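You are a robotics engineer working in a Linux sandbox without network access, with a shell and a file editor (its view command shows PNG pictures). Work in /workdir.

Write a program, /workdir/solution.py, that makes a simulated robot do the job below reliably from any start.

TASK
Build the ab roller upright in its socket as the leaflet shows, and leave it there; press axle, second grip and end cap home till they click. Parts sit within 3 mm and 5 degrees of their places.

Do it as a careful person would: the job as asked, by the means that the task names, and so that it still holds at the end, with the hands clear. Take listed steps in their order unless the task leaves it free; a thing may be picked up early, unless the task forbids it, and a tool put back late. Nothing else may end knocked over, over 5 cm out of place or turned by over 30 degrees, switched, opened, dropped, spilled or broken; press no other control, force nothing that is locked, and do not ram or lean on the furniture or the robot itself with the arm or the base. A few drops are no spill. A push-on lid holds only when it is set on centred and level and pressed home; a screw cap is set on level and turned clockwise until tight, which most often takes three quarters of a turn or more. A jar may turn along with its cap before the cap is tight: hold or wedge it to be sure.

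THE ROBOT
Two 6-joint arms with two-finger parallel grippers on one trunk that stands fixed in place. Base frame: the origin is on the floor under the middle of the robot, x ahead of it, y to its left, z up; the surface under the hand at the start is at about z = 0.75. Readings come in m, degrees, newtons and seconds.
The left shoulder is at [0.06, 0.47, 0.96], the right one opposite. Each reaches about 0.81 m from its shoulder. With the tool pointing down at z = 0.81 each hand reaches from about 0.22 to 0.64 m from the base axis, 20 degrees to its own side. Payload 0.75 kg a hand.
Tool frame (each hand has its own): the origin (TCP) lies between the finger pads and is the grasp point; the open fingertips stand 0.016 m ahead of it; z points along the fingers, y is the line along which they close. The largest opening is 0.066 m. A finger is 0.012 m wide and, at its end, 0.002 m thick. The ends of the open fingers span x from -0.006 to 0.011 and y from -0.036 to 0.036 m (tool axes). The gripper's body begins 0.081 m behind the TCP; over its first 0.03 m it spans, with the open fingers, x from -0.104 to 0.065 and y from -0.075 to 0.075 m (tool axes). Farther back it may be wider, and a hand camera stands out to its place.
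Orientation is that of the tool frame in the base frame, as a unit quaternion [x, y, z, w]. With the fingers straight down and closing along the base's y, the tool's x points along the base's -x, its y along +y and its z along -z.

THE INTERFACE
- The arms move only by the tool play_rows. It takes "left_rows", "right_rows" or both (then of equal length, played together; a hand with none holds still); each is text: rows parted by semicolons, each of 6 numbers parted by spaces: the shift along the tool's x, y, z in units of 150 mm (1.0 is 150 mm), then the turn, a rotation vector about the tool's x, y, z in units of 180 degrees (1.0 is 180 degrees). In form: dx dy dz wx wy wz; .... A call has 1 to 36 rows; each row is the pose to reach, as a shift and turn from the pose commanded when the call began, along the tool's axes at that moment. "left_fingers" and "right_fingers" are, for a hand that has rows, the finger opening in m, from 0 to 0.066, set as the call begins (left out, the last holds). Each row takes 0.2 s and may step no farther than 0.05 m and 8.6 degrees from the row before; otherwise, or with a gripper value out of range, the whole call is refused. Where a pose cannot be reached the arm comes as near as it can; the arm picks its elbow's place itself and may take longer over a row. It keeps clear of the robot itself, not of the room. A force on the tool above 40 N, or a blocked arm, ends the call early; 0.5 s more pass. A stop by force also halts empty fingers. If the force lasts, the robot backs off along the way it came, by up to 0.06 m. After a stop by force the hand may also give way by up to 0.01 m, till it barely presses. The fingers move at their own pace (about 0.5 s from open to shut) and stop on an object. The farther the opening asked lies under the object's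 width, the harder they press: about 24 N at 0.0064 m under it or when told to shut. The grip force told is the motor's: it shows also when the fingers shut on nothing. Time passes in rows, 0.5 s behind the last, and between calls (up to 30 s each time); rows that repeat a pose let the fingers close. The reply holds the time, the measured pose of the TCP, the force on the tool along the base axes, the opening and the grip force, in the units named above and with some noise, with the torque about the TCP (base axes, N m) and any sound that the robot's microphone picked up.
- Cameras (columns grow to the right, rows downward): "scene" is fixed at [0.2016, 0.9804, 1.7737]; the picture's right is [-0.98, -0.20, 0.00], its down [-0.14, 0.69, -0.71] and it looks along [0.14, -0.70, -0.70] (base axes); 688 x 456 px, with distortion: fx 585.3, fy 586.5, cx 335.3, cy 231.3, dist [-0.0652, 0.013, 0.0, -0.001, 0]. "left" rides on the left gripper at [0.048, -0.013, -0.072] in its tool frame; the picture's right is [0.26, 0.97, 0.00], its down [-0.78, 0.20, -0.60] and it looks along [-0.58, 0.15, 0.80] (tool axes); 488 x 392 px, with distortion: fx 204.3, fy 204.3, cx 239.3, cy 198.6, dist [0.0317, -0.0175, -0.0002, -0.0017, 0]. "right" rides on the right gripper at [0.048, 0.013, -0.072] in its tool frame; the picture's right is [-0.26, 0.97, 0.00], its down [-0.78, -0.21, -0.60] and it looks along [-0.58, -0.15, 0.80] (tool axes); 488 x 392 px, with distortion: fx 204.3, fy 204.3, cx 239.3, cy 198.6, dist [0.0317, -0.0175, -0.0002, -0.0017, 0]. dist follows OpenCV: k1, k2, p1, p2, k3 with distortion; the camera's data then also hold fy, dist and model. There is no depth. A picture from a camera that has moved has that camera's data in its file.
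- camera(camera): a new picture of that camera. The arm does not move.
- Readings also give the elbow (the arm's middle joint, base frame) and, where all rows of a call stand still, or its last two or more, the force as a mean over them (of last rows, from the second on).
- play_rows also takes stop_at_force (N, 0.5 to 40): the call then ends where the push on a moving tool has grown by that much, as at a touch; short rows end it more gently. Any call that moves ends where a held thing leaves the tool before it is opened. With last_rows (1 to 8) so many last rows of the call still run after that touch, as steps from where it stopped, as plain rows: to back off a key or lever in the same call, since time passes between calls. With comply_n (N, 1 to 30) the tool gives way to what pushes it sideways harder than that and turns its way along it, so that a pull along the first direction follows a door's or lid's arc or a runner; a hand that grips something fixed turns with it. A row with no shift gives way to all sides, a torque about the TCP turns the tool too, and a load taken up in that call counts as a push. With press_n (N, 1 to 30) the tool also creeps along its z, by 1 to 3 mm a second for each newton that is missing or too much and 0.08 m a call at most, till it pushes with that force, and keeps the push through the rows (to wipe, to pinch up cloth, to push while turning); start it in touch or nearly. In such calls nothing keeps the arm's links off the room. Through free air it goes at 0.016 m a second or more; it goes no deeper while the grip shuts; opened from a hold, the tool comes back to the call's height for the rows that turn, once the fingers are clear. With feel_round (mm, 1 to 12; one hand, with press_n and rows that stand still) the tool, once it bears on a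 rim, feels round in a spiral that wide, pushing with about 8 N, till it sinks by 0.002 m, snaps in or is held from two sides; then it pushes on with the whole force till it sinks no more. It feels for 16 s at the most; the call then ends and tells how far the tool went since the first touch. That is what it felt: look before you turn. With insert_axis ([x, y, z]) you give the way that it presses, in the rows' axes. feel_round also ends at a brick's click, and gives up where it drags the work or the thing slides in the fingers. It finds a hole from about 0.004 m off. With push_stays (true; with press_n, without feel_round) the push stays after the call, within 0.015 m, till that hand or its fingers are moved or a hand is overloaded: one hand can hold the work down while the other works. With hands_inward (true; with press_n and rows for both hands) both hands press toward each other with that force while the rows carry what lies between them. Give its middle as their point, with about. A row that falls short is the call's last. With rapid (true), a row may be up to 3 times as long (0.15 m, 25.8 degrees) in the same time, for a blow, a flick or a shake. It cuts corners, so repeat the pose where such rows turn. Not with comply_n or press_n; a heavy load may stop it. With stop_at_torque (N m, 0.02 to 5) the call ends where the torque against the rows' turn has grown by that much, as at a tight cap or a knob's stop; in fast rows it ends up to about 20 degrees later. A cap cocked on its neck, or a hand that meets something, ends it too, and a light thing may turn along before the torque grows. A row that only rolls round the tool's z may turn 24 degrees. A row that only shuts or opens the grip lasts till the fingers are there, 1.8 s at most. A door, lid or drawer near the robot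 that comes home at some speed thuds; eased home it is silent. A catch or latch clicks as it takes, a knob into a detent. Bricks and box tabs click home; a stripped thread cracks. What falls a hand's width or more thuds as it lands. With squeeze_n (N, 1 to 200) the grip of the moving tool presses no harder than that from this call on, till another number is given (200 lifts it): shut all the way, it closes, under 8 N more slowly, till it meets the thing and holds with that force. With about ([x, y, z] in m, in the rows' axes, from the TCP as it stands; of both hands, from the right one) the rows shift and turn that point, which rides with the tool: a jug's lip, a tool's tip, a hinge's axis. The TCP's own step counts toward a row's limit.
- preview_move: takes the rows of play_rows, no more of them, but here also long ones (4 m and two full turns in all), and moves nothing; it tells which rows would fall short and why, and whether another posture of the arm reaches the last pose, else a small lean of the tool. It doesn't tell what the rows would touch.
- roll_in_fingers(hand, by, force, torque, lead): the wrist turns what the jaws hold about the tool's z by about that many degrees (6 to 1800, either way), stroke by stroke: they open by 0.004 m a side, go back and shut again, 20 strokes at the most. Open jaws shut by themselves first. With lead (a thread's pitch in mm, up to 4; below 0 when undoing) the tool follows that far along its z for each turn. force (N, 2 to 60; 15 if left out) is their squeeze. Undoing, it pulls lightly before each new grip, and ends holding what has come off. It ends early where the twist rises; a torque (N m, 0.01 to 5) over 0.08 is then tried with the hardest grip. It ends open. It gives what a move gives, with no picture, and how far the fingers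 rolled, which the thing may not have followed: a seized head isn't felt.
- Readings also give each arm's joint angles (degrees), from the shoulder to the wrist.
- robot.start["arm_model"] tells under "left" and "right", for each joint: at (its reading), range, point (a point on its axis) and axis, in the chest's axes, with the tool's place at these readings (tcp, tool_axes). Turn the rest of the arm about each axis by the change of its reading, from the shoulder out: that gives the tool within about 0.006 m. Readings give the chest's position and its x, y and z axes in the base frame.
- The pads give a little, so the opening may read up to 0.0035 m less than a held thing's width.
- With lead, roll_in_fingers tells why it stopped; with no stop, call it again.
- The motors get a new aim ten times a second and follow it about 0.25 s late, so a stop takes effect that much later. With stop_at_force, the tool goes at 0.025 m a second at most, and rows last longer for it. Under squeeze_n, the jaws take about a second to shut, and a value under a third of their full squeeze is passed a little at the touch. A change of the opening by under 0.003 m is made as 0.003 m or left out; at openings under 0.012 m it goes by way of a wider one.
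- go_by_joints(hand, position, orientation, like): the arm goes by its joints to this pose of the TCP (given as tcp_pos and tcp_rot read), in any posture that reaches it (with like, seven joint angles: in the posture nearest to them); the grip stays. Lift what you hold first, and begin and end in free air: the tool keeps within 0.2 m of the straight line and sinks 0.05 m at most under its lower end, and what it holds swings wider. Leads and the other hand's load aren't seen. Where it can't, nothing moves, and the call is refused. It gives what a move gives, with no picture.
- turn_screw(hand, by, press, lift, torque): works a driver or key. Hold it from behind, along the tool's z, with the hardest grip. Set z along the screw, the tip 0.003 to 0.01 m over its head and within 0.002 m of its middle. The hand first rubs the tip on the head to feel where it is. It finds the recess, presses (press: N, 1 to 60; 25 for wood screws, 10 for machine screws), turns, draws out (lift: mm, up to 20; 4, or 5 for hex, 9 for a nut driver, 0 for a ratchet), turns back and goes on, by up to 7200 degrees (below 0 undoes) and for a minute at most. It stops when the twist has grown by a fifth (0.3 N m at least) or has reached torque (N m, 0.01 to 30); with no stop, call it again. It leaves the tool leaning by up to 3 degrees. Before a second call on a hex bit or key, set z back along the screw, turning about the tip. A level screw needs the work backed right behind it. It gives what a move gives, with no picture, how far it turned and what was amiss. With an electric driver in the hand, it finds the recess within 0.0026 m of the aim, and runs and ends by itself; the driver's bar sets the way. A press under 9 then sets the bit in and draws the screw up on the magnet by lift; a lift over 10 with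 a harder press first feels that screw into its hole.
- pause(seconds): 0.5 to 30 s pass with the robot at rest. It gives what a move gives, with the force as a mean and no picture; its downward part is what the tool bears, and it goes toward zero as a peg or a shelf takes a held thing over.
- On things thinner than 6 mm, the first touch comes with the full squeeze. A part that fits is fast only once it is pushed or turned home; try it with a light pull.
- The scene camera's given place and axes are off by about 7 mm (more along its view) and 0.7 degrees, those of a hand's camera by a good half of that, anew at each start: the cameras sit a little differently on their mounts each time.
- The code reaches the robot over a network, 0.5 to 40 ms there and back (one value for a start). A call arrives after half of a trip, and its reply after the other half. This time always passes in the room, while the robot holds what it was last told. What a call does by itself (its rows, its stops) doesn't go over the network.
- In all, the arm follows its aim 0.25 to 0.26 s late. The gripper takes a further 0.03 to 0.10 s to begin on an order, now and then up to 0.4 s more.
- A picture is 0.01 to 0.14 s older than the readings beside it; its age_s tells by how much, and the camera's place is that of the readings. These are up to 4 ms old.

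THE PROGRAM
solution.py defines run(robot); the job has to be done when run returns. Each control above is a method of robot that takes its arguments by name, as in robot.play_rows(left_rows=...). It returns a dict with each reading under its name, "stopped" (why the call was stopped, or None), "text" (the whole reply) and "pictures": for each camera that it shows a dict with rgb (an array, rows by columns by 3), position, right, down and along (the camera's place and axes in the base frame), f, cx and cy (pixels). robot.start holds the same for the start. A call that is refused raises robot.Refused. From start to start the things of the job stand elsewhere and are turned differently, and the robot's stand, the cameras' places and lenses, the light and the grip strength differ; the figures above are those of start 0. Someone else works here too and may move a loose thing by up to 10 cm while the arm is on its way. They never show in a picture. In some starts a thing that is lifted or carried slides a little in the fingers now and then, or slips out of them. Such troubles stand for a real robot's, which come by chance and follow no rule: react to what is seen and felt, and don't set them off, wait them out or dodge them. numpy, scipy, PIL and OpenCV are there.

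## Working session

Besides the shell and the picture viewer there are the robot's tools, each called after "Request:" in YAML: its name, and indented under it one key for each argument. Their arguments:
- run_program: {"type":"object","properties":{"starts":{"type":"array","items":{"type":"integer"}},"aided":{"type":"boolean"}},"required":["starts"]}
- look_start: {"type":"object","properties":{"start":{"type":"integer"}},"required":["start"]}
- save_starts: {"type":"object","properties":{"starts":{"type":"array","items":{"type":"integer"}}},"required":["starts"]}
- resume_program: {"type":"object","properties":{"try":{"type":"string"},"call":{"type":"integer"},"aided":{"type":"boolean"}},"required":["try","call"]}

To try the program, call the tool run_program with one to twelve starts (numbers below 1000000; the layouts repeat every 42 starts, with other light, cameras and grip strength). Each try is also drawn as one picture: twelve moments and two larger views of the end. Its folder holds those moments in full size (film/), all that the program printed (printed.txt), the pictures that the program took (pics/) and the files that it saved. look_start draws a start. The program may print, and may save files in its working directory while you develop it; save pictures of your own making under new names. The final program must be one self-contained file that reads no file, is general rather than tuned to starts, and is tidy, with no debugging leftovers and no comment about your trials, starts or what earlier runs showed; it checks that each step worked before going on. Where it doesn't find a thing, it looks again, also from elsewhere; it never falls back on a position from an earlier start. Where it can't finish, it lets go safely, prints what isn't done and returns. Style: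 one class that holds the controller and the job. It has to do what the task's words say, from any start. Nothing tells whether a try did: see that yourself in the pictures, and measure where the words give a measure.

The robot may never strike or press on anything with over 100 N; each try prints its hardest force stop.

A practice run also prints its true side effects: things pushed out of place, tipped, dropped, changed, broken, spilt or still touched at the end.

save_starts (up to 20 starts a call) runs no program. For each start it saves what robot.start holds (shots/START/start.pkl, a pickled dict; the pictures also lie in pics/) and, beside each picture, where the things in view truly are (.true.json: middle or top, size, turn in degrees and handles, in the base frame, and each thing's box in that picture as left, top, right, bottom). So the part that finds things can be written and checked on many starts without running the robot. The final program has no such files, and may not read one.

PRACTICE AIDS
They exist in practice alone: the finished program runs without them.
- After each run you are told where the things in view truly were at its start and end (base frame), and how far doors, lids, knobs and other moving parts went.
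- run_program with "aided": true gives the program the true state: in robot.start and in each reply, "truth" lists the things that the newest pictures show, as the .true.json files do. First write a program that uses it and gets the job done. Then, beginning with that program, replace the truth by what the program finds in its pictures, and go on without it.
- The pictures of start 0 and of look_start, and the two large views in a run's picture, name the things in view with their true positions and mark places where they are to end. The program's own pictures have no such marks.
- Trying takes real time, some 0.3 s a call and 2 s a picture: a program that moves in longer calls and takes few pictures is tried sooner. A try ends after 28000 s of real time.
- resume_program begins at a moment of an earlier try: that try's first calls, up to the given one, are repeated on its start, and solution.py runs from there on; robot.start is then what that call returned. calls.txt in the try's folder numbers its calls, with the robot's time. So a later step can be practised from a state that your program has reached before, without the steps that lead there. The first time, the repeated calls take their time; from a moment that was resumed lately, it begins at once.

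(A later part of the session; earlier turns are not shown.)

```bash
cd /workdir && cat src/a_geom.py src/b_vision.py
```

```text
"""Build the twin-wheel ab roller upright in its socket.

The hand cameras first survey the board. The parts have known shapes, so the same
pictures also calibrate each arm's joint offsets and camera mount. Every part is then
picked by the hand that suits it best and lined up over the stack while the other hand
watches from the side. Lengths are in metres, angles in radians, poses are 4 x 4 matrices.
"""
from itertools import product
from types import SimpleNamespace as Record

import cv2
import numpy as np
from scipy.spatial.distance import cdist
from scipy.spatial.transform import Rotation

MM = 0.001
DEG = np.pi / 180
X, Y, Z = np.eye(3)

# ---------------------------------------------------------------- the robot

SIDES = {"left": 1, "right": -1}
SHOULDER = np.array([0.06, 0.47, 0.96])
STAND = [(0.105, -0.2, -0.05), (0.065, -0.05, 0.18)]  # an arm's foot, as drums (radius, low, high) about the shoulder
BONE = 0.05  # the radius of the upper arm and the forearm
UPPER_ARM, FOREARM, HAND, CROOK = 0.30583, 0.30009, 0.19976, 11.207 * DEG
JOINT_LOW = np.array([-110, -70, 27, -168, 13, -168]) * DEG
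JOINT_HIGH = np.array([110, 68.5, 160, 168, 102, 168]) * DEG
# How far a joint rests off its command under gravity, and to either side of that by friction:
# a fixed amount, and an amount for each metre of leverage that the hand's weight has on the joint.
JOINT_SAG = np.array([[0, 0.2, -0.2, 0, 0, 0], [0, -2.4, -0.8, -2.3, -1.4, 0]]) * DEG
JOINT_PLAY = np.array([[0.13, 0, 0.2, 0.15, 0.18, 0.05], [0, 1.45, 0.4, 0, 0, 0]]) * DEG
JOINT_STIFFNESS = np.array([43, 265, 227, 78, 37, 10.0])  # N m / rad
WIDE_OPEN = 0.066
PARKING = np.array([0.25, 0.55, 1.05])
# How far off things may be: an arm's joint readings and camera mount, and a single picture beyond that.
ARM_DOUBT = np.r_[np.array([0.6, 0.6, 0.6, 3, 3, 3]) * DEG, [1 * MM] * 3, [0.3 * DEG] * 3]
VIEW_DOUBT = np.repeat([0.25 * MM, 0.06 * DEG], 3)

# Tool-frame geometry in mm. For a finger, y counts outward from its pad.
FINGER_EDGE = np.array([(13.03, 11.8, -6.01), (8.67, 0.36, 17.56), (-1.18, -0.05, 16.56),
                        (-20.74, 5.31, -38.14)]) * MM - Z * MM
FINGER_HULL = np.array([(-4, -1.5, 18), (10, -1.5, 18), (-4, 3, 18), (10, 3, 18), (-31, 1, -62),
                        (20, 0, -62), (22, 32, -34), (23, 38, -50), (25, 32, -70), (-22, 36, -36)]) * MM
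FINGER_BALLS = np.array([(7.5, 1, 15, 1.5), (-1.5, 1, 15, 1.5), (6, 4, 6, 4), (-1, 4, 6, 4), (4, 7, -6, 8),
                         (-3, 7, -6, 8), (0, 11, -22, 14), (-2, 17, -40, 20), (-4, 19, -60, 25)]) * MM
FINGER_FLAT, FLAT_TILT = np.array([12.5, 0, -5]) * MM, 79.5 * DEG  # a spot on their flat side; the tilt that levels it
BODY_BALLS = np.array([(0, -56, -98, 32), (0, -20, -102, 30), (0, 20, -102, 30), (0, 56, -98, 32),
                       (0, 0, -140, 42), (0, 0, -190, 45), (-45, 0, -118, 26), (-85, 0, -118, 36),
                       (56, 0, -82, 26)]) * MM

# ---------------------------------------------------------------- the kit

TABLE_Z, BOARD_Z = 0.750, 0.762
NOTHING, DARK, STEEL, WOOD, ORANGE, YELLOW, RED = range(7)

# Every part is turned about its z axis: a list of (material, closed profile of (r, z) in mm).
SHAPES = {
    "socket": [(WOOD, [(18.8, 0), (31.9, 0), (31.9, 33.8), (18.8, 33.8)])],
    "stack": [(DARK, [(0, 0), (17.1, 0), (17.1, 96), (17.4, 100), (0, 100)])],
    "axle": [(STEEL, [(0, 0), (4.7, 0), (6, 1.3), (6, 45), (8, 45), (8, 184.5), (5.7, 187), (0, 187)])],
    "guard": [(DARK, [(9, 0), (26, 0), (27.1, 1.1), (27.1, 10.9), (26, 12), (9, 12), (8.3, 11), (8.3, 1)])],
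    "wheel": [(ORANGE, [(8.5, 0), (19, 0), (19, 28), (8.5, 28)]),
              (ORANGE, [(55, 0.7), (65.8, 0.7), (65.8, 27.3), (55, 27.3)]),
              (DARK, [(65.8, 0.7), (71.7, 0), (75.2, 4.6), (75.2, 23.4), (71.7, 28), (65.8, 27.3)])],
    "spacer": [(YELLOW, [(8.5, 0), (15, 0), (15.7, 1), (15.7, 15), (15, 16), (8.5, 16)])],
    "grip": [(DARK, [(0, 0), (17.1, 0), (17.1, 86), (14, 86), (14, 95), (12.5, 97), (0, 97)])],
    "cap": [(RED, [(0, 0), (17.3, 0), (17.3, 11.7), (15.3, 14), (0, 14)])],
}
SHAPES["filled socket"] = SHAPES["socket"] + SHAPES["stack"]
LYING = ("axle", "grip")
# The leaflet's steps: the part and the height of its lower end above the board.
STEPS = [("axle", 0.0558), ("guard", 0.100), ("wheel", 0.112), ("spacer", 0.140),
         ("wheel", 0.156), ("guard", 0.184), ("grip", 0.1975), ("cap", 0.2838)]
PRESSED = ("axle", "grip", "cap")
FIRST_WHEEL = STEPS[2]
MOST_ACTIONS, MOST_MISHAPS = 70, 12
# How a part may be held: its width (mm), spots (mm) given as a height on its axis and the tool's x and z there,
# and tilts of the tool against the part's axis (degrees). Earlier spots and tilts are preferred.
HOLDS = {"axle": (16, [(110, 0, 4), (125, 0, 4), (110, 3, 11), (150, 3, 11), (70, 3, 11)],
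                  (70, 60, 80, 50, 90, 100, 115, 130)),
         "guard": (54, [(9, 3, 11)], (35, 40, 30, 25, 45, 20, 5, -10)),
         "wheel": (38, [(24, 3, 10)], (40, 35, 45, 30, 50, 25, 20, 5)),
         "spacer": (31, [(11, 3, 11)], (30, 35, 40, 20, 45, 10, -5)),
         "grip": (34, [(55, 0, 5), (45, 0, 5), (68, 0, 5), (50, 3, 11), (72, 3, 13), (25, 3, 13), (55, 3, 16)],
                  (70, 60, 80, 50, 90, 100, 110, 120, 40, 130, 140)),
         "cap": (34.6, [(9, 3, 11)], (30, 35, 40, 20, 45, 10, -5))}
HOVER, HEADROOM, RETREAT = 0.06, 0.028, 0.06  # above a loose part, above the stack, and back from it
# The board and what is fixed to it, in its own frame: origin at the socket, x away from the robot.
BOARD_MIDDLE, BOARD_HALF = np.array([-0.02, 0, -0.006]), np.array([0.13, 0.37, 0.006])
FIXTURES = [((0.065, -0.14, 0.011), (0.008, 0.008, 0.012)), ((-0.112, 0.035, 0.011), (0.017, 0.006, 0.012)),
            ((-0.112, -0.06, 0.011), (0.017, 0.006, 0.012))]
TABLE_FRONT = -0.175
CRADLE = np.array([-0.111, 0.005, 0.018])
LEAFLET_HALF, LEAFLET_SLOPE = np.array([0.141, 0.21, 0.05]), 70 * DEG

# How far a fit may move a part that lies flat: along and about the base's axes.
RESTING = np.array([0.03, 0.03, 0.05 * MM, 0.02 * DEG, 0.02 * DEG, 0])
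LEANING = np.array([MM, MM, 0.05 * MM, DEG, DEG, 0])  # the same for the stack, which is loose in its socket
# How a part looks from above: its material, the height of that, and the radii (mm) of it and of its surroundings.
LOOKS = {"filled socket": (WOOD, 0.792, (21, 30), (46, 60)), "wheel": (ORANGE, 0.789, (56, 64), (69, 78)),
         "guard": (DARK, 0.771, (12, 26), (34, 42)), "spacer": (YELLOW, 0.775, (8, 15), (26, 34)),
         "cap": (RED, 0.772, (0, 16), (28, 38))}

CONVINCING = 0.45  # the share of its outline that has to show for a part to count as seen
CELL = 0.002
GRID = np.stack(np.meshgrid(np.arange(0.14, 0.84, CELL), np.arange(-0.7, 0.7, CELL), indexing="ij"), -1)


# ---------------------------------------------------------------- geometry

def unit(v):
    return v / np.maximum(np.linalg.norm(v, axis=-1, keepdims=True), 1e-12)


def shift(offset):
    offset = np.asarray(offset, float)
    pose = np.tile(np.eye(4), offset.shape[:-1] + (1, 1))
    pose[..., :3, 3] = offset
    return pose


def turn(axis, angle):
    """Pose(s) turned about a coordinate axis."""
    angle = np.asarray(angle, float)
    i, j = (np.argmax(axis) + 1) % 3, (np.argmax(axis) + 2) % 3
    pose = np.tile(np.eye(4), angle.shape + (1, 1))
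    pose[..., i, i] = pose[..., j, j] = np.cos(angle)
    pose[..., j, i] = np.sin(angle)
    pose[..., i, j] = -np.sin(angle)
    return pose


def pose_of(position, axes):
    pose = shift(position)
    pose[..., :3, :3] = axes
    return pose


def twist(motion, pivot):
    """The pose change for a shift and a rotation vector about a pivot."""
    return pose_of(pivot + motion[:3], Rotation.from_rotvec(motion[3:]).as_matrix()) @ shift(-pivot)


def apply(pose, points):
    return points @ np.swapaxes(pose[..., :3, :3], -1, -2) + (
        pose[:3, 3] if pose.ndim == 2 else pose[..., None, :3, 3])


def local(pose, points):
    return (points - pose[:3, 3]) @ pose[:3, :3]


def lattice(*axes):
    return np.stack(np.meshgrid(*axes, indexing="ij"), -1).reshape(-1, len(axes))


def ramp(value, zero, one):
    return np.clip((value - zero) / (one - zero), 0, 1)


def wrap(angle, period=2 * np.pi):
    return (angle + period / 2) % period - period / 2


def heading(v):
    return np.arctan2(v[..., 1], v[..., 0])


def motion_between(start, end):
    """The shift and the rotation vector that lead from one pose to another."""
    return np.r_[end[:3, 3] - start[:3, 3], Rotation.from_matrix(end[:3, :3] @ start[:3, :3].T).as_rotvec()]


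def pose_gap(start, end):
    """How far apart two poses are, with a degree counting as about a millimetre."""
    return np.linalg.norm(motion_between(start, end) * np.repeat([1, 0.05], 3))


def line(start, end, stride):
    """Poses along the straight way, without the first."""
    count = int(pose_gap(start, end) / stride) + 1
    return np.array([twist(motion_between(start, end) * (k + 1) / count, start[:3, 3]) @ start for k in range(count)])


def from_overhead(poses):
    """For each pose, stations on the way straight down to it."""
    return shift(np.outer([HOVER, 0.025, 0], Z)) @ poses[:, None]


def without(things, *unwanted):
    return [thing for thing in things if not any(thing is other for other in unwanted)]


# ---------------------------------------------------------------- kinematics

def links(arm, q):
    """Frames at the shoulder, the elbow, the wrist and the tool."""
    base = shift(arm.shoulder) @ turn(Z, q[..., 0])
    elbow = base @ turn(Y, q[..., 1] + CROOK) @ shift(UPPER_ARM * Z) @ turn(Y, q[..., 2] - CROOK)
    wrist = elbow @ shift(FOREARM * Z) @ turn(Z, q[..., 3]) @ turn(Y, q[..., 4])
    return base, elbow, wrist, wrist @ shift(HAND * Z) @ turn(Z, q[..., 5])


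def forward(arm, q):
    return links(arm, q)[3]


def inverse(arm, tool):
    """Joint angles for tool poses, with the elbow up and the wrist bent forward."""
    wrist = tool[..., :3, 3] - HAND * tool[..., :3, 2] - arm.shoulder
    cosine = ((wrist ** 2).sum(-1) - UPPER_ARM ** 2 - FOREARM ** 2) / (2 * UPPER_ARM * FOREARM)
    bend = np.arccos(np.clip(cosine, -1, 1))
    lean = (np.arctan2(np.hypot(wrist[..., 0], wrist[..., 1]), wrist[..., 2])
            - np.arctan2(FOREARM * np.sin(bend), UPPER_ARM + FOREARM * np.cos(bend)))
    m = turn(Y, -lean - bend) @ turn(Z, -heading(wrist)) @ tool
    return np.stack([heading(wrist), lean - CROOK, bend + CROOK, heading(m[..., 2]),
                     np.arccos(np.clip(m[..., 2, 2], -1, 1)), np.arctan2(m[..., 2, 1], -m[..., 2, 0])], -1)


def jacobian(arm, q):
    base, elbow, wrist, tool = links(arm, q)
    joints = [(base, 2), (base, 1), (elbow, 1), (elbow, 2), (wrist, 1), (wrist, 2)]
    return np.array([np.r_[np.cross(f[:3, k], tool[:3, 3] - f[:3, 3]), f[:3, k]] for f, k in joints]).T


def sag_and_play(arm, q):
    leverage = -jacobian(arm, q)[2]
    return JOINT_SAG[0] + JOINT_SAG[1] * leverage, JOINT_PLAY[0] + JOINT_PLAY[1] * np.abs(leverage)


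def joint_signs(arm):
    """The left arm's readings are mirrored."""
    return np.where([1, 0, 0, 1, 0, 1], -arm.side, 1)


def joint_offsets(arm):
    return (arm.moved * ARM_DOUBT)[:6]


def joints(arm):
    """The true joint angles, as far as the arm is calibrated."""
    return arm.q + joint_offsets(arm)


def tool_pose(arm):
    return forward(arm, joints(arm))


def mount(arm):
    """The camera's pose in the tool frame."""
    return twist((arm.moved * ARM_DOUBT)[6:], arm.stated_mount[:3, 3]) @ shift(arm.camera_offset) @ arm.stated_mount


def spaced(arm, start, end, stride, eased=False):
    """Postures between two others, without the first, that move the tool by at most a stride each."""
    tools = forward(arm, np.linspace(start, end, 9))
    turns = Rotation.from_matrix(np.swapaxes(tools[:-1, :3, :3], 1, 2) @ tools[1:, :3, :3]).magnitude()
    length = 8 * max(np.linalg.norm(np.diff(tools[:, :3, 3], axis=0), axis=1).max(), 0.33 * turns.max(),
                     0.03 * np.abs(end - start).max())
    paces = np.ones(int(length / stride) + 1)
    if eased:
        paces = np.convolve(paces, np.ones(3))
    return start + np.outer(np.cumsum(paces) / paces.sum(), end - start)


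def effort(change):
    return np.linalg.norm(change * [1, 1, 1, 0.4, 0.5, 0.2], axis=-1)


def within_limits(q, leeway=0.0):
    return ((q > JOINT_LOW - leeway) & (q < JOINT_HIGH + leeway)).all(-1)


def strain(q):
    """How awkward postures are: 0 when easy, infinite when out of reach."""
    cost = (2 * ramp(q[..., 2], 55 * DEG, 27 * DEG) ** 2 + 2 * ramp(q[..., 4], 30 * DEG, 13 * DEG) ** 2
            + ramp(np.abs(q[..., [3, 5]]).max(-1), 145 * DEG, 168 * DEG) + 0.1 * np.abs(q[..., [3, 5]]).sum(-1))
    return np.where(within_limits(q), cost, np.inf)


def arm_balls(arm, q, opening):
    """Balls that cover the arm: centres (postures, balls, 3) and radii. The fingers come first."""
    base, elbow, wrist, tool = links(arm, np.atleast_2d(q))
    finger = FINGER_BALLS + [0, opening / 2, 0, 0]
    hand = np.vstack([finger, finger * [1, -1, 1, 1], BODY_BALLS])
    u = np.linspace(0.1, 1, 5)[:, None]
    bones = [a[:, None, :3, 3] * (1 - u) + b[:, None, :3, 3] * u for a, b in ((wrist, elbow), (base, elbow))]
    return np.concatenate([apply(tool, hand[:, :3])] + bones, 1), np.r_[hand[:, 3], np.full(10, BONE)]


# ---------------------------------------------------------------- parts

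PLATFORM = shift([-0.315, 0, 0.333]), np.array([0.5, 1, 0.5])


def segments(kind, height=0.0):
    """A part's profile as rows of r0, z0, r1, z1, material."""
    return np.array([[*(np.array(profile[k - 1] + profile[k]) * MM + [0, height, 0, height]), material]
                     for material, profile in SHAPES[kind] for k in range(len(profile))])


def new_part(kind, pose):
    profile = segments(kind)
    radius, length = profile[:, :2].max(0)
    return Record(kind=kind, pose=pose, profile=profile, radius=radius, length=length,
                  drums=[(radius, 0.0, length)], pivot=Z * length / 2, carrier=None)


def add_to(stack, kind, height):
    profile = segments(kind, height)
    radius, top = profile[:, :2].max(0)
    stack.profile, stack.drums = np.vstack([stack.profile, profile]), stack.drums + [(radius, height, top)]
    stack.radius, stack.length = stack.profile[:, :2].max(0)


def stack_before(seat, pose):
    """The stack as it is just before the part with this seat goes on."""
    stack = new_part("stack", pose)
    stack.pivot = np.zeros(3)
    for kind, height in STEPS:
        if height < seat:
            add_to(stack, kind, height)
    return stack


def holds(kind):
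    """Tool poses in a part's frame, up to a turn about its axis, each with a cost."""
    _, spots, tilts = HOLDS[kind]
    return [(shift(Z * height * MM) @ turn(Y, np.pi - tilt * DEG) @ turn(Z, roll) @ shift([-x * MM, 0, -z * MM]),
             0.2 * i + (0.1 if kind in LYING else 0.4) * k)
            for i, (height, x, z) in enumerate(spots) for k, tilt in enumerate(tilts)
            for roll in ((0, np.pi) if kind in LYING else (0,))]
< truncated lines 334-523 >
...ure["cy"]]), distortion=picture.get("dist", [0] * 5))
    view = Record(arm=arm, q=inverse(arm, camera_pose(picture) @ np.linalg.inv(arm.stated_mount)), lens=lens,
                  image=image, maps=colour_maps(image), opening=arm.opening, pivot=np.zeros(3),
                  beside=(other, other.q, other.opening))
    situate(loosen(view, VIEW_DOUBT))
    view.mask = open_mask(view)
    return view


def camera_offset(view, brightness):
    """Where the camera sits against its stated place, judged by the open fingers' outline."""
    u = np.r_[np.linspace(0, 0.92, 14), np.linspace(1.2, 1.8, 6), np.linspace(2.05, 2.99, 20)]
    k, tool = u.astype(int), np.linalg.inv(view.arm.stated_mount)
    along = FINGER_EDGE[k + 1] - FINGER_EDGE[k]
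    edge = FINGER_EDGE[k] + (u - k)[:, None] * along + Y * view.opening / 2
    best = np.zeros(3)
    for span, count, gap in ((16 * MM, 27, 3.0), (1.5 * MM, 13, 1.0)):
        offsets = best + lattice(*[np.linspace(-span, span, count)] * 3)
        score = 0
        for side in (-1, 1):
            at, ahead = (pixel(view.lens, apply(tool, p * [1, side, 1] - offsets[:, None]))
                         for p in (edge, edge + 0.01 * along))
            out = unit(ahead - at)[..., ::-1] * [-side, side] * gap
            score = score + (sample(brightness, at + out) - sample(brightness, at - out)).mean(1)
        best = offsets[score.argmax()]
    return best


def contour(part, view):
    """Points and tangents on a part's rims and flanks, about three pixels apart."""
    eye = local(part.pose, view.pose[:3, 3])
    density = view.lens.focal[0] / max(0.05, np.linalg.norm(eye - Z * part.length / 2)) / 3
    points, tangents = [], []
    for r0, z0, r1, z1, _ in part.profile:
        if r1 > 0:
            a = np.linspace(0, 2 * np.pi, int(np.clip(2 * np.pi * r1 * density, 12, 120)), endpoint=False)
            points.append(np.c_[r1 * np.cos(a), r1 * np.sin(a), np.full(len(a), z1)])
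            tangents.append(np.c_[-np.sin(a), np.cos(a), np.zeros(len(a))])
        if abs(z1 - z0) > 0.005 and np.hypot(*eye[:2]) > max(r0, r1):
            count = int(np.clip(abs(z1 - z0) * density, 1, 60))
            u = (np.arange(count) + 0.5) / count
            r = r0 + u * (r1 - r0)
            for side in (-1, 1):
                a = heading(eye) + side * np.arccos(r / np.hypot(*eye[:2]))
                points.append(np.c_[r * np.cos(a), r * np.sin(a), z0 + u * (z1 - z0)])
                tangents.append(np.tile(Z, (count, 1)))
    return apply(part.pose, np.vstack(points)), np.vstack(tangents) @ part.pose[:3, :3].T


def outline(view, part, scene):
    """Where a part should show a border of its colour: points, outward pixel normals, materials."""
    points, tangents = contour(part, view)
    keep = sample(view.mask, project(view, points)) > 0.9
    points, tangents = points[keep], tangents[keep]
    eye = view.pose[:3, 3]
    rays = unit(points - eye)
    across = unit(np.cross(rays, tangents))
    scene = [part] + without(scene, part)
    (depth_a, a), (depth_b, b) = (cast(scene, eye, rays + side * 0.001 * across) for side in (-1, 1))
    keep = (a != b) & (np.abs(np.minimum(depth_a, depth_b) - np.linalg.norm(points - eye, axis=1)) < 0.012)
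    flip = (b == DARK) | ((a != DARK) & (b > a))
    material = np.where(flip, b, a)
    keep &= material != ORANGE  # spokes, which are not modelled, break these borders up
    at = project(view, points)
    normals = unit(project(view, points + 1e-4 * tangents) - at)[:, ::-1] * [-1, 1]
    outward = ((project(view, points + 1e-4 * across) - at) * normals).sum(1) > 0
    normals[outward == flip] *= -1
    return points[keep], normals[keep], material[keep]


def contrast(view, at, normals, material):
    """How much the picture looks like a border of the given material at these pixels, 0 to 1."""
    inner, outer = sample(view.maps, at - 1.6 * normals), sample(view.maps, at + 1.6 * normals)
    layer = np.broadcast_to(material, inner.shape[:-1])[..., None]
    score = ramp(np.take_along_axis(inner - outer, layer, -1)[..., 0], 0, 0.6)
    darker = (outer[..., NOTHING] - inner[..., NOTHING]) / (outer[..., NOTHING] + 0.08)
    score = np.where(material == DARK, ramp(darker, 0.03, 0.35), score)
    if (material == STEEL).any():
        along = normals[..., ::-1] * [-1, 1]
        step = np.mean([sample(view.image, at + k * along + 0.6 * normals)
                        - sample(view.image, at + k * along - 0.6 * normals) for k in (-2, 0, 2)], 0)
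        score = np.where(material == STEEL, np.tanh(np.linalg.norm(step, axis=-1) / 0.12), score)
    return score


def agreement(views, part, scene, moves=np.eye(4)[None]):
    """The share of a part's outline that the pictures bear out, after each of the given small moves."""
    total, count = np.zeros(len(moves)), 4
    for view in views:
        points, normals, material = outline(view, part, scene)
        if len(points):
            at = project(view, apply(moves, points))
            total += (contrast(view, at, normals, material) * sample(view.mask, at)).sum(1)
            count += len(points)
    return total / count


def search(views, part, scene, axes, spans, steps):
    """Try a lattice of shifts and turns along the given axes, and move the part to the best."""
    motions = lattice(*[np.arange(-round(span / step), round(span / step) + 1) * step
                        for span, step in zip(spans, steps)])
    pivot = apply(part.pose, part.pivot)
    moves = pose_of(pivot + motions[:, :3] @ axes.T,
                    Rotation.from_rotvec(motions[:, 3:] @ axes.T).as_matrix()) @ shift(-pivot)
    remote = ((motions / np.maximum(spans, steps)) ** 2).sum(1)
    part.pose = moves[np.argmax(agreement(views, part, scene, moves) - 0.03 * remote)] @ part.pose


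def edges(view, part, scene, reach):
    """Match a part's outline to edges within reach (pixels): points, pixels, normals, weights."""
    points, normals, material = outline(view, part, scene)
    at = project(view, points)
    if not len(points):
        return points, at, normals, np.zeros(0)
    offsets = np.arange(-reach - 1.5, reach + 1.6, 0.5)
    line = at + offsets[:, None, None] * normals
    along = normals[:, ::-1] * [-1, 1]
    colour = np.mean([sample(view.image, line + k * along) for k in (-1, 0, 1)], 0)
    slope = np.linalg.norm(colour[3:-1] - colour[1:-3] + (colour[4:] - colour[:-4]) / 2, axis=-1) / 2
    before, here, after, offsets, line = slope[:-2], slope[1:-1], slope[2:], offsets[3:-3], line[3:-3]
    score = (np.minimum(here, 0.15 + 0.1 * here) * (here >= before) * (here > after) * sample(view.mask, line)
             * contrast(view, line, normals, material) * np.exp(-0.5 * (offsets[:, None] / reach) ** 2))
    score[(np.abs(offsets[:, None]) > 1.1) & (material == STEEL)] = 0  # steel is streaked with highlights
    best = score.argmax(0), np.arange(len(points))
    offset = offsets[best[0]] + 0.25 * ((before - after) / np.minimum(before - 2 * here + after, -1e-9))[best]
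    offset += 0.2 * (material == DARK)  # blur eats into dark things
    weight = ramp(score[best], 0, 0.08)
    keep = weight > 0.15
    return points[keep], (at + offset[:, None] * normals)[keep], normals[keep], weight[keep]


def loosen(node, spread, axes=np.eye(3)):
    """Let a fit move a part or a view by about this much along and about the given axes."""
    node.basis, node.moved = np.kron(np.eye(2), axes) * spread, np.zeros(6)
    return node


def adjust(views, parts, scene, free, reaches, match=edges):
    """Move the free nodes (parts, views, arms) until the parts' outlines lie on the pictures' edges."""
    ends = np.cumsum([0] + [len(node.moved) for node in free])
    slots = {id(node): slice(a, b) for node, a, b in zip(free, ends, ends[1:])}
    for reach in reaches:
        rows, misses, weights = [], [], []
        for view in views:
            for part in parts:
                points, found, normals, weight = match(view, part, scene, reach)
                at = project(view, points)
                pull = np.stack([((project(view, points + 1e-5 * e) - at) * normals).sum(1) / 1e-5
                                 for e in (X, Y, Z)], 1)
                block = np.zeros((len(points), ends[-1]))
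                for node, sign in ((part, 1), (part.carrier, 1), (view, -1)):
                    if id(node) in slots:
                        effect = sign * np.c_[pull, np.cross(points - apply(node.pose, node.pivot), pull)]
                        block[:, slots[id(node)]] += effect @ node.basis
                        if node is view and id(view.arm) in slots:
                            block[:, slots[id(view.arm)]] += effect @ view.link
                rows.append(block)
                misses.append(((found - at) * normals).sum(1))
                weights.append(weight)
        rows, misses, weights = np.vstack(rows), np.concatenate(misses), np.concatenate(weights)
        moved = np.concatenate([node.moved for node in free])
        step = np.zeros_like(moved)
        for scale in np.geomspace(reach, max(0.5, reach / 5), 5):
            trust = weights / (1 + ((misses - rows @ step) / scale) ** 2) ** 2 / max(1, scale) ** 2
            step = np.linalg.solve(rows.T * trust @ rows + np.eye(len(step)), rows.T @ (trust * misses) - moved)
        for node in free:
            node.moved = node.moved + step[slots[id(node)]]
        for part in parts:
            if id(part) in slots:
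                part.pose = twist(part.basis @ step[slots[id(part)]], apply(part.pose, part.pivot)) @ part.pose
        for view in views:
            before = view.pose
            situate(view)
            for part in parts:
                if part.carrier is view:
                    part.pose = view.pose @ np.linalg.inv(before) @ part.pose


def from_above(view, image, height):
    """A picture laid out on the grid at a height, and where the view has something to say."""
    at = project(view, np.dstack([GRID, np.full(GRID.shape[:2], height)]))
    return sample(image, at), sample(view.mask, at)


def plan_view(views, material, height):
    """The mean of the views' colour maps on the grid, and where any of them sees it."""
    layers = [from_above(view, np.ascontiguousarray(view.maps[..., material]), height) for view in views]
    seen = sum(mask for _, mask in layers)
    return sum(layer * mask for layer, mask in layers) / (seen + 1e-3), np.minimum(seen, 1)


def mean_under(plan, stencil):
    values, seen = plan
    stencil = (stencil / stencil.sum()).astype(np.float32)
    return cv2.filter2D(values * seen, -1, stencil) / np.maximum(cv2.filter2D(seen, -1, stencil), 0.6)


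def ring(inner, outer):
    r = CELL * np.hypot(*np.ogrid[-40:41, -40:41])
    return (r >= inner * MM) & (r <= outer * MM)


def bar(length, width, angle, aside=0):
    """A rectangular stencil (mm) lying along a heading, set off to its left."""
    size = int(np.hypot(length / 2, width / 2 + abs(aside)) * MM / CELL) + 1
    x, y = np.ogrid[-size:size + 1, -size:size + 1]
    along, across = x * np.cos(angle) + y * np.sin(angle), y * np.cos(angle) - x * np.sin(angle)
    return (np.abs(along) * CELL <= length * MM / 2) & (np.abs(across * CELL - aside * MM) <= width * MM / 2)


def streak_maps(views, height):
    """Cosine and sine of twice the heading of colourless streaks, weighted by their strength."""
    total, seen = 0, 0
    for view in views:
        plain = cv2.erode(1 - view.maps[..., [DARK, WOOD, ORANGE, YELLOW, RED]].max(-1), np.ones((3, 3)))
        layers, mask = from_above(view, np.dstack([view.maps[..., NOTHING], plain]), height)
        gx, gy = np.gradient(layers[..., 0])
        total = total + np.array([gy * gy - gx * gx, -2 * gx * gy]) / (gx * gx + gy * gy + 1e-3) * layers[..., 1] * mask
        seen = seen + mask
    return [(layer / (seen + 1e-3), np.minimum(seen, 1)) for layer in total]


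def likeness(views, kind):
    """How much each grid cell looks like the middle of such a part, and its heading there."""
    if kind in LYING:
        angles = np.arange(0, 180, 4 if kind == "axle" else 10) * DEG
        if kind == "axle":
            cosine, sine = streak_maps(views, 0.775)
            scores = [mean_under((cosine[0] * float(np.cos(2 * a)) + sine[0] * float(np.sin(2 * a)), sine[1]),
                                 bar(185, 12, a)) * 2 for a in angles]
        else:
            plan = plan_view(views, DARK, 0.776)
            scores = [mean_under(plan, bar(96, 28, a))
                      - 0.5 * np.maximum(*(mean_under(plan, bar(90, 12, a, aside)) for aside in (-38, 38))) for a in angles]
        return np.max(scores, 0), angles[np.argmax(scores, 0)]
    material, height, body, around = LOOKS[kind]
    plan = plan_view(views, material, height)
    score = mean_under(plan, ring(*body)) - mean_under(plan, ring(*around))
    if kind == "filled socket":
        score += 0.5 * (mean_under(plan_view(views, DARK, 0.8), ring(0, 15))
                        + mean_under(plan_view(views, STEEL, BOARD_Z), ring(45, 70)) - 1.2)
    return score, np.zeros_like(score)


def candidates(views, kind, count, least, allowed=True):
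    """The likeliest places of such a part, as (score, xy, heading)."""
    score, angle = likeness(views, kind)
    score, found = score * allowed, []
    for _ in range(count):
        cell = np.unravel_index(score.argmax(), score.shape)
        if score[cell] < least:
            break
        found.append((score[cell], GRID[cell], angle[cell]))
        score[np.linalg.norm(GRID - GRID[cell], axis=-1) < 0.035] = 0
    return found


def spoke_angle(views, pose):
    """The angle from a wheel's x axis to its nearest spoke."""
    a, r = lattice(np.arange(360) * DEG, [0.026, 0.034, 0.042]).T
    points = apply(pose, np.c_[r * np.cos(a), r * np.sin(a), np.full(len(a), 0.019)])
    total, seen = np.zeros(90), np.full(90, 1e-3)
    for view in views:
        at = project(view, points)
        maps, mask = sample(view.maps, at), sample(view.mask, at)
        total += (maps[:, ORANGE] * maps[:, NOTHING] * mask).reshape(4, 90, 3).sum((0, 2))
        seen += mask.reshape(4, 90, 3).sum((0, 2))
    return np.angle((total / seen * np.exp(4j * np.arange(90) * DEG)).sum()) / 4




def best_rectangle(views, poses, half):
    """Of the given poses, the one where the border of a pale rectangle shows best."""
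    u, side = lattice(np.linspace(-0.97, 0.97, 24), [-1, 1]).T
    border = np.vstack([np.c_[side, u, 0 * u], np.c_[u, side, 0 * u]]) * half
    outward = np.vstack([np.outer(side, X), np.outer(side, Y)]) * 0.005
    score = 0
    for view in views:
        inner, outer = (project(view, apply(poses, border + k * outward)) for k in (-1, 1))
        pale = np.ascontiguousarray(view.maps[..., STEEL])
        ground = view.mask * view.maps[..., WOOD]
        score = score + (np.maximum(sample(pale * view.mask, inner) - sample(pale, outer), 0) * sample(ground, outer)).sum(1)
    return poses[np.argmax(score)]
```

```bash
cd /workdir && sed -n 330,428p src/a_geom.py; sed -n 1,100p src/b_vision.py
```

```text
    return [(shift(Z * height * MM) @ turn(Y, np.pi - tilt * DEG) @ turn(Z, roll) @ shift([-x * MM, 0, -z * MM]),
             0.2 * i + (0.1 if kind in LYING else 0.4) * k)
            for i, (height, x, z) in enumerate(spots) for k, tilt in enumerate(tilts)
            for roll in ((0, np.pi) if kind in LYING else (0,))]


def width(part):
    return HOLDS[part.kind][0] * MM


def has_hold(arm, part):
    return -0.005 < arm.opening - width(part) < 0.003


def gape(part):
    """How wide the fingers open around a part."""
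    return min(WIDE_OPEN, width(part) + (0.011 if part.kind == "grip" else 0.014))


def resting_pose(part, tool):
    """How a held part would rest on a level surface, centred over the origin. A long one has the tool above it."""
    axis = part.pose[:3, 2]
    level, height = (unit(axis * [1, 1, 0] + 1e-6 * X), part.radius) if part.kind in LYING else (Z, part.length / 2)
    axes = Rotation.align_vectors([level], [axis])[0].as_matrix() @ part.pose[:3, :3]
    roll = heading(-axes[2]) - heading(tool[:3, 2] @ part.pose[:3, :3]) if part.kind in LYING else 0
    return pose_of(Z * height, axes) @ turn(Z, roll) @ shift(-Z * part.length / 2)


def extent(part):
    return max(part.radius, part.length / 2)


def middle(part):
    return apply(part.pose, Z * part.length / 2)


def lies_flat(part):
    return abs(part.pose[2, 3] - BOARD_Z) < 0.004 and part.pose[2, 2] > np.cos(4 * DEG)


def part_balls(part):
    """Balls that roughly fill a part, in its own frame: centres and one radius."""
    radius = min(part.radius, part.length / 2)
    u = np.linspace(0, 1, 16)
    out = part.radius - radius
    return np.c_[out * np.cos(2 * np.pi * u), out * np.sin(2 * np.pi * u),
                 radius + u * (part.length - 2 * radius)], radius


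def outside(excess):
    """Signed distance from how far a point lies beyond each pair of faces."""
    return np.linalg.norm(np.maximum(excess, 0), axis=-1) + np.minimum(excess.max(-1), 0)


def part_distance(part, points):
    p = local(part.pose, points)
    r, z = np.hypot(p[..., 0], p[..., 1]), p[..., 2]
    return np.min([outside(np.stack([r - radius, np.maximum(low - z, z - high)], -1))
                   for radius, low, high in part.drums], 0)


def box_distance(box, points):
    pose, half = box
    return outside(np.abs(local(pose, points)) - half)


def ray_hits(part, eye, rays):
    """Depth and material where rays from the eye first meet a part."""
    o, rays = local(part.pose, eye), rays @ part.pose[:3, :3]
    depth, material = np.full(len(rays), np.inf), np.zeros(len(rays), int)
    away = o - Z * part.length / 2
    near = away @ away - (rays @ away) ** 2 < part.radius ** 2 + part.length ** 2 / 4
    if near.any():
        dx, dy, dz = rays[near].T[..., None]
        r0, z0, r1, z1, stuff = part.profile.T
        flat = np.abs(z1 - z0) < 1e-9
        slope = (r1 - r0) / np.where(flat, 1, z1 - z0)
        girth = r0 + slope * (o[2] - z0)
        a = dx ** 2 + dy ** 2 - (slope * dz) ** 2
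        b = o[0] * dx + o[1] * dy - girth * slope * dz
        with np.errstate(all="ignore"):
            root = np.sqrt(b * b - a * (o[0] ** 2 + o[1] ** 2 - girth ** 2))
            t = (z0 - o[2]) / dz
            r = np.hypot(o[0] + t * dx, o[1] + t * dy)
            hits = np.where(flat & (t > 0) & ((r - r0) * (r - r1) <= 0), t, np.inf)
            for t in ((-b - root) / a, (-b + root) / a):
                z = o[2] + t * dz
                hits = np.minimum(hits, np.where(~flat & (t > 0) & ((z - z0) * (z - z1) <= 0), t, np.inf))
        depth[near] = hits.min(1)
        material[near] = np.where(np.isfinite(depth[near]), stuff[hits.argmin(1)], NOTHING)
    return depth, material


def cast(parts, eye, rays):
    depth, material = np.array([ray_hits(part, eye, rays) for part in parts]).transpose(1, 0, 2)
    first = depth.argmin(0), np.arange(len(rays))
    return depth[first], material[first].astype(int)


# ---------------------------------------------------------------- pictures

def colour_maps(image):
    """How much each pixel looks like each material, 0 to 1. The layer of NOTHING holds the brightness."""
    hue, saturation, value = cv2.split(cv2.cvtColor(cv2.GaussianBlur(image, (0, 0), 0.6), cv2.COLOR_RGB2HSV))
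    hue = (hue + 90) % 360 - 90
    light = value / np.percentile(value, 85)
    vivid = ramp(saturation, 0.35, 0.5) * ramp(light, 0.2, 0.35)
    return np.stack([
        value,
        ramp(light, 0.58, 0.42) * ramp(saturation * light, 0.22, 0.12),
        ramp(light, 0.42, 0.55) * ramp(saturation, 0.29, 0.2),
        ramp(hue, 22, 29) * ramp(hue, 60, 50) * ramp(saturation, 0.15, 0.32) * ramp(light, 0.25, 0.4),
        vivid * ramp(hue, 8, 13) * ramp(hue, 32, 27),
        vivid * ramp(hue + 15 * (saturation - 0.6), 38, 43) * ramp(hue, 72, 62),
        vivid * ramp(hue, -22, -12) * ramp(hue, 14, 9)], -1).astype(np.float32)


def pixel(lens, points):
    """Pixels of points given in the camera's frame."""
    depth = np.maximum(points[..., 2], MM)
    x, y = np.clip(points[..., 0] / depth, -9, 9), np.clip(points[..., 1] / depth, -9, 9)
    k1, k2, p1, p2, k3 = lens.distortion
    r2 = np.minimum(x * x + y * y, 2.8)
    gain = 1 + r2 * (k1 + r2 * (k2 + r2 * k3))
    return np.stack([x * gain + 2 * p1 * x * y + p2 * (r2 + 2 * x * x),
                     y * gain + 2 * p2 * x * y + p1 * (r2 + 2 * y * y)], -1) * lens.focal + lens.centre


def project(view, points):
    return pixel(view.lens, local(view.pose, points))


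def sample(image, pixels):
    shape = pixels.shape[:-1] + image.shape[2:]
    if not pixels.size:
        return np.zeros(shape, np.float32)
    spots = pixels.reshape(-1, pixels.shape[-2], 2).astype(np.float32)
    return cv2.remap(image, spots, None, cv2.INTER_LINEAR, borderMode=cv2.BORDER_REPLICATE).reshape(shape)


def hide_hull(mask, lens, corners):
    corners = corners[corners[:, 2] > 0.004]
    if len(corners) > 2:
        cv2.fillConvexPoly(mask, cv2.convexHull(pixel(lens, corners).astype(np.int32)), 0)


def hide_part(view, part):
    for radius, low, high in part.drums:
        a, z = lattice(np.arange(0, 360, 15) * DEG, [low, high]).T
        rims = apply(part.pose, np.c_[radius * np.cos(a), radius * np.sin(a), z])
        hide_hull(view.mask, view.lens, local(view.pose, rims))


def hide_fingers(mask, lens, tool, opening):
    """Blank the fingers of a tool, whose pose is given in the camera's frame."""
    for side in (-1, 1):
        hide_hull(mask, lens, apply(tool, (FINGER_HULL + Y * opening / 2) * [1, side, 1]))


def open_mask(view):
    """The pixels that neither the view's own fingers nor the other arm cover."""
    mask = np.zeros(view.image.shape[:2], np.float32)
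    mask[3:-3, 3:-3] = 1
    hide_fingers(mask, view.lens, np.linalg.inv(mount(view.arm)), view.opening)
    other, q, opening = view.beside
    q = q + joint_offsets(other)
    hide_fingers(mask, view.lens, np.linalg.inv(view.pose) @ forward(other, q), opening)
    (centres,), radii = arm_balls(other, q, opening)
    fingers = 2 * len(FINGER_BALLS)
    for centre, radius in zip(local(view.pose, centres[fingers:]), radii[fingers:]):
        hide_hull(mask, view.lens, centre + radius * unit(lattice(*[[-1, 0, 1]] * 3)))
    return mask


def camera_pose(picture):
    axes = np.array([picture["right"], picture["down"], picture["along"]]).T
    return pose_of(picture["position"], Rotation.from_matrix(axes).as_matrix())


def situate(view):
    """Place a view by its arm's calibration, and note how it would follow a change of that."""
    q = view.q + joint_offsets(view.arm)
    tool = forward(view.arm, q)
    camera = tool @ mount(view.arm)
    view.pose = twist(view.basis @ view.moved, camera[:3, 3]) @ camera
    by_joints = jacobian(view.arm, q)
    by_joints[:3] += np.cross(by_joints[3:].T, camera[:3, 3] - tool[:3, 3]).T
    view.link = np.c_[by_joints, np.kron(np.eye(2), tool[:3, :3])] * ARM_DOUBT


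def new_view(arm, picture, other):
    image = np.asarray(picture["rgb"], np.float32) / 255
    lens = Record(focal=np.array([picture["f"], picture.get("fy", picture["f"])]),
                  centre=np.array([picture["cx"], picture["cy"]]), distortion=picture.get("dist", [0] * 5))
    view = Record(arm=arm, q=inverse(arm, camera_pose(picture) @ np.linalg.inv(arm.stated_mount)), lens=lens,
                  image=image, maps=colour_maps(image), opening=arm.opening, pivot=np.zeros(3),
                  beside=(other, other.q, other.opening))
    situate(loosen(view, VIEW_DOUBT))
    view.mask = open_mask(view)
```

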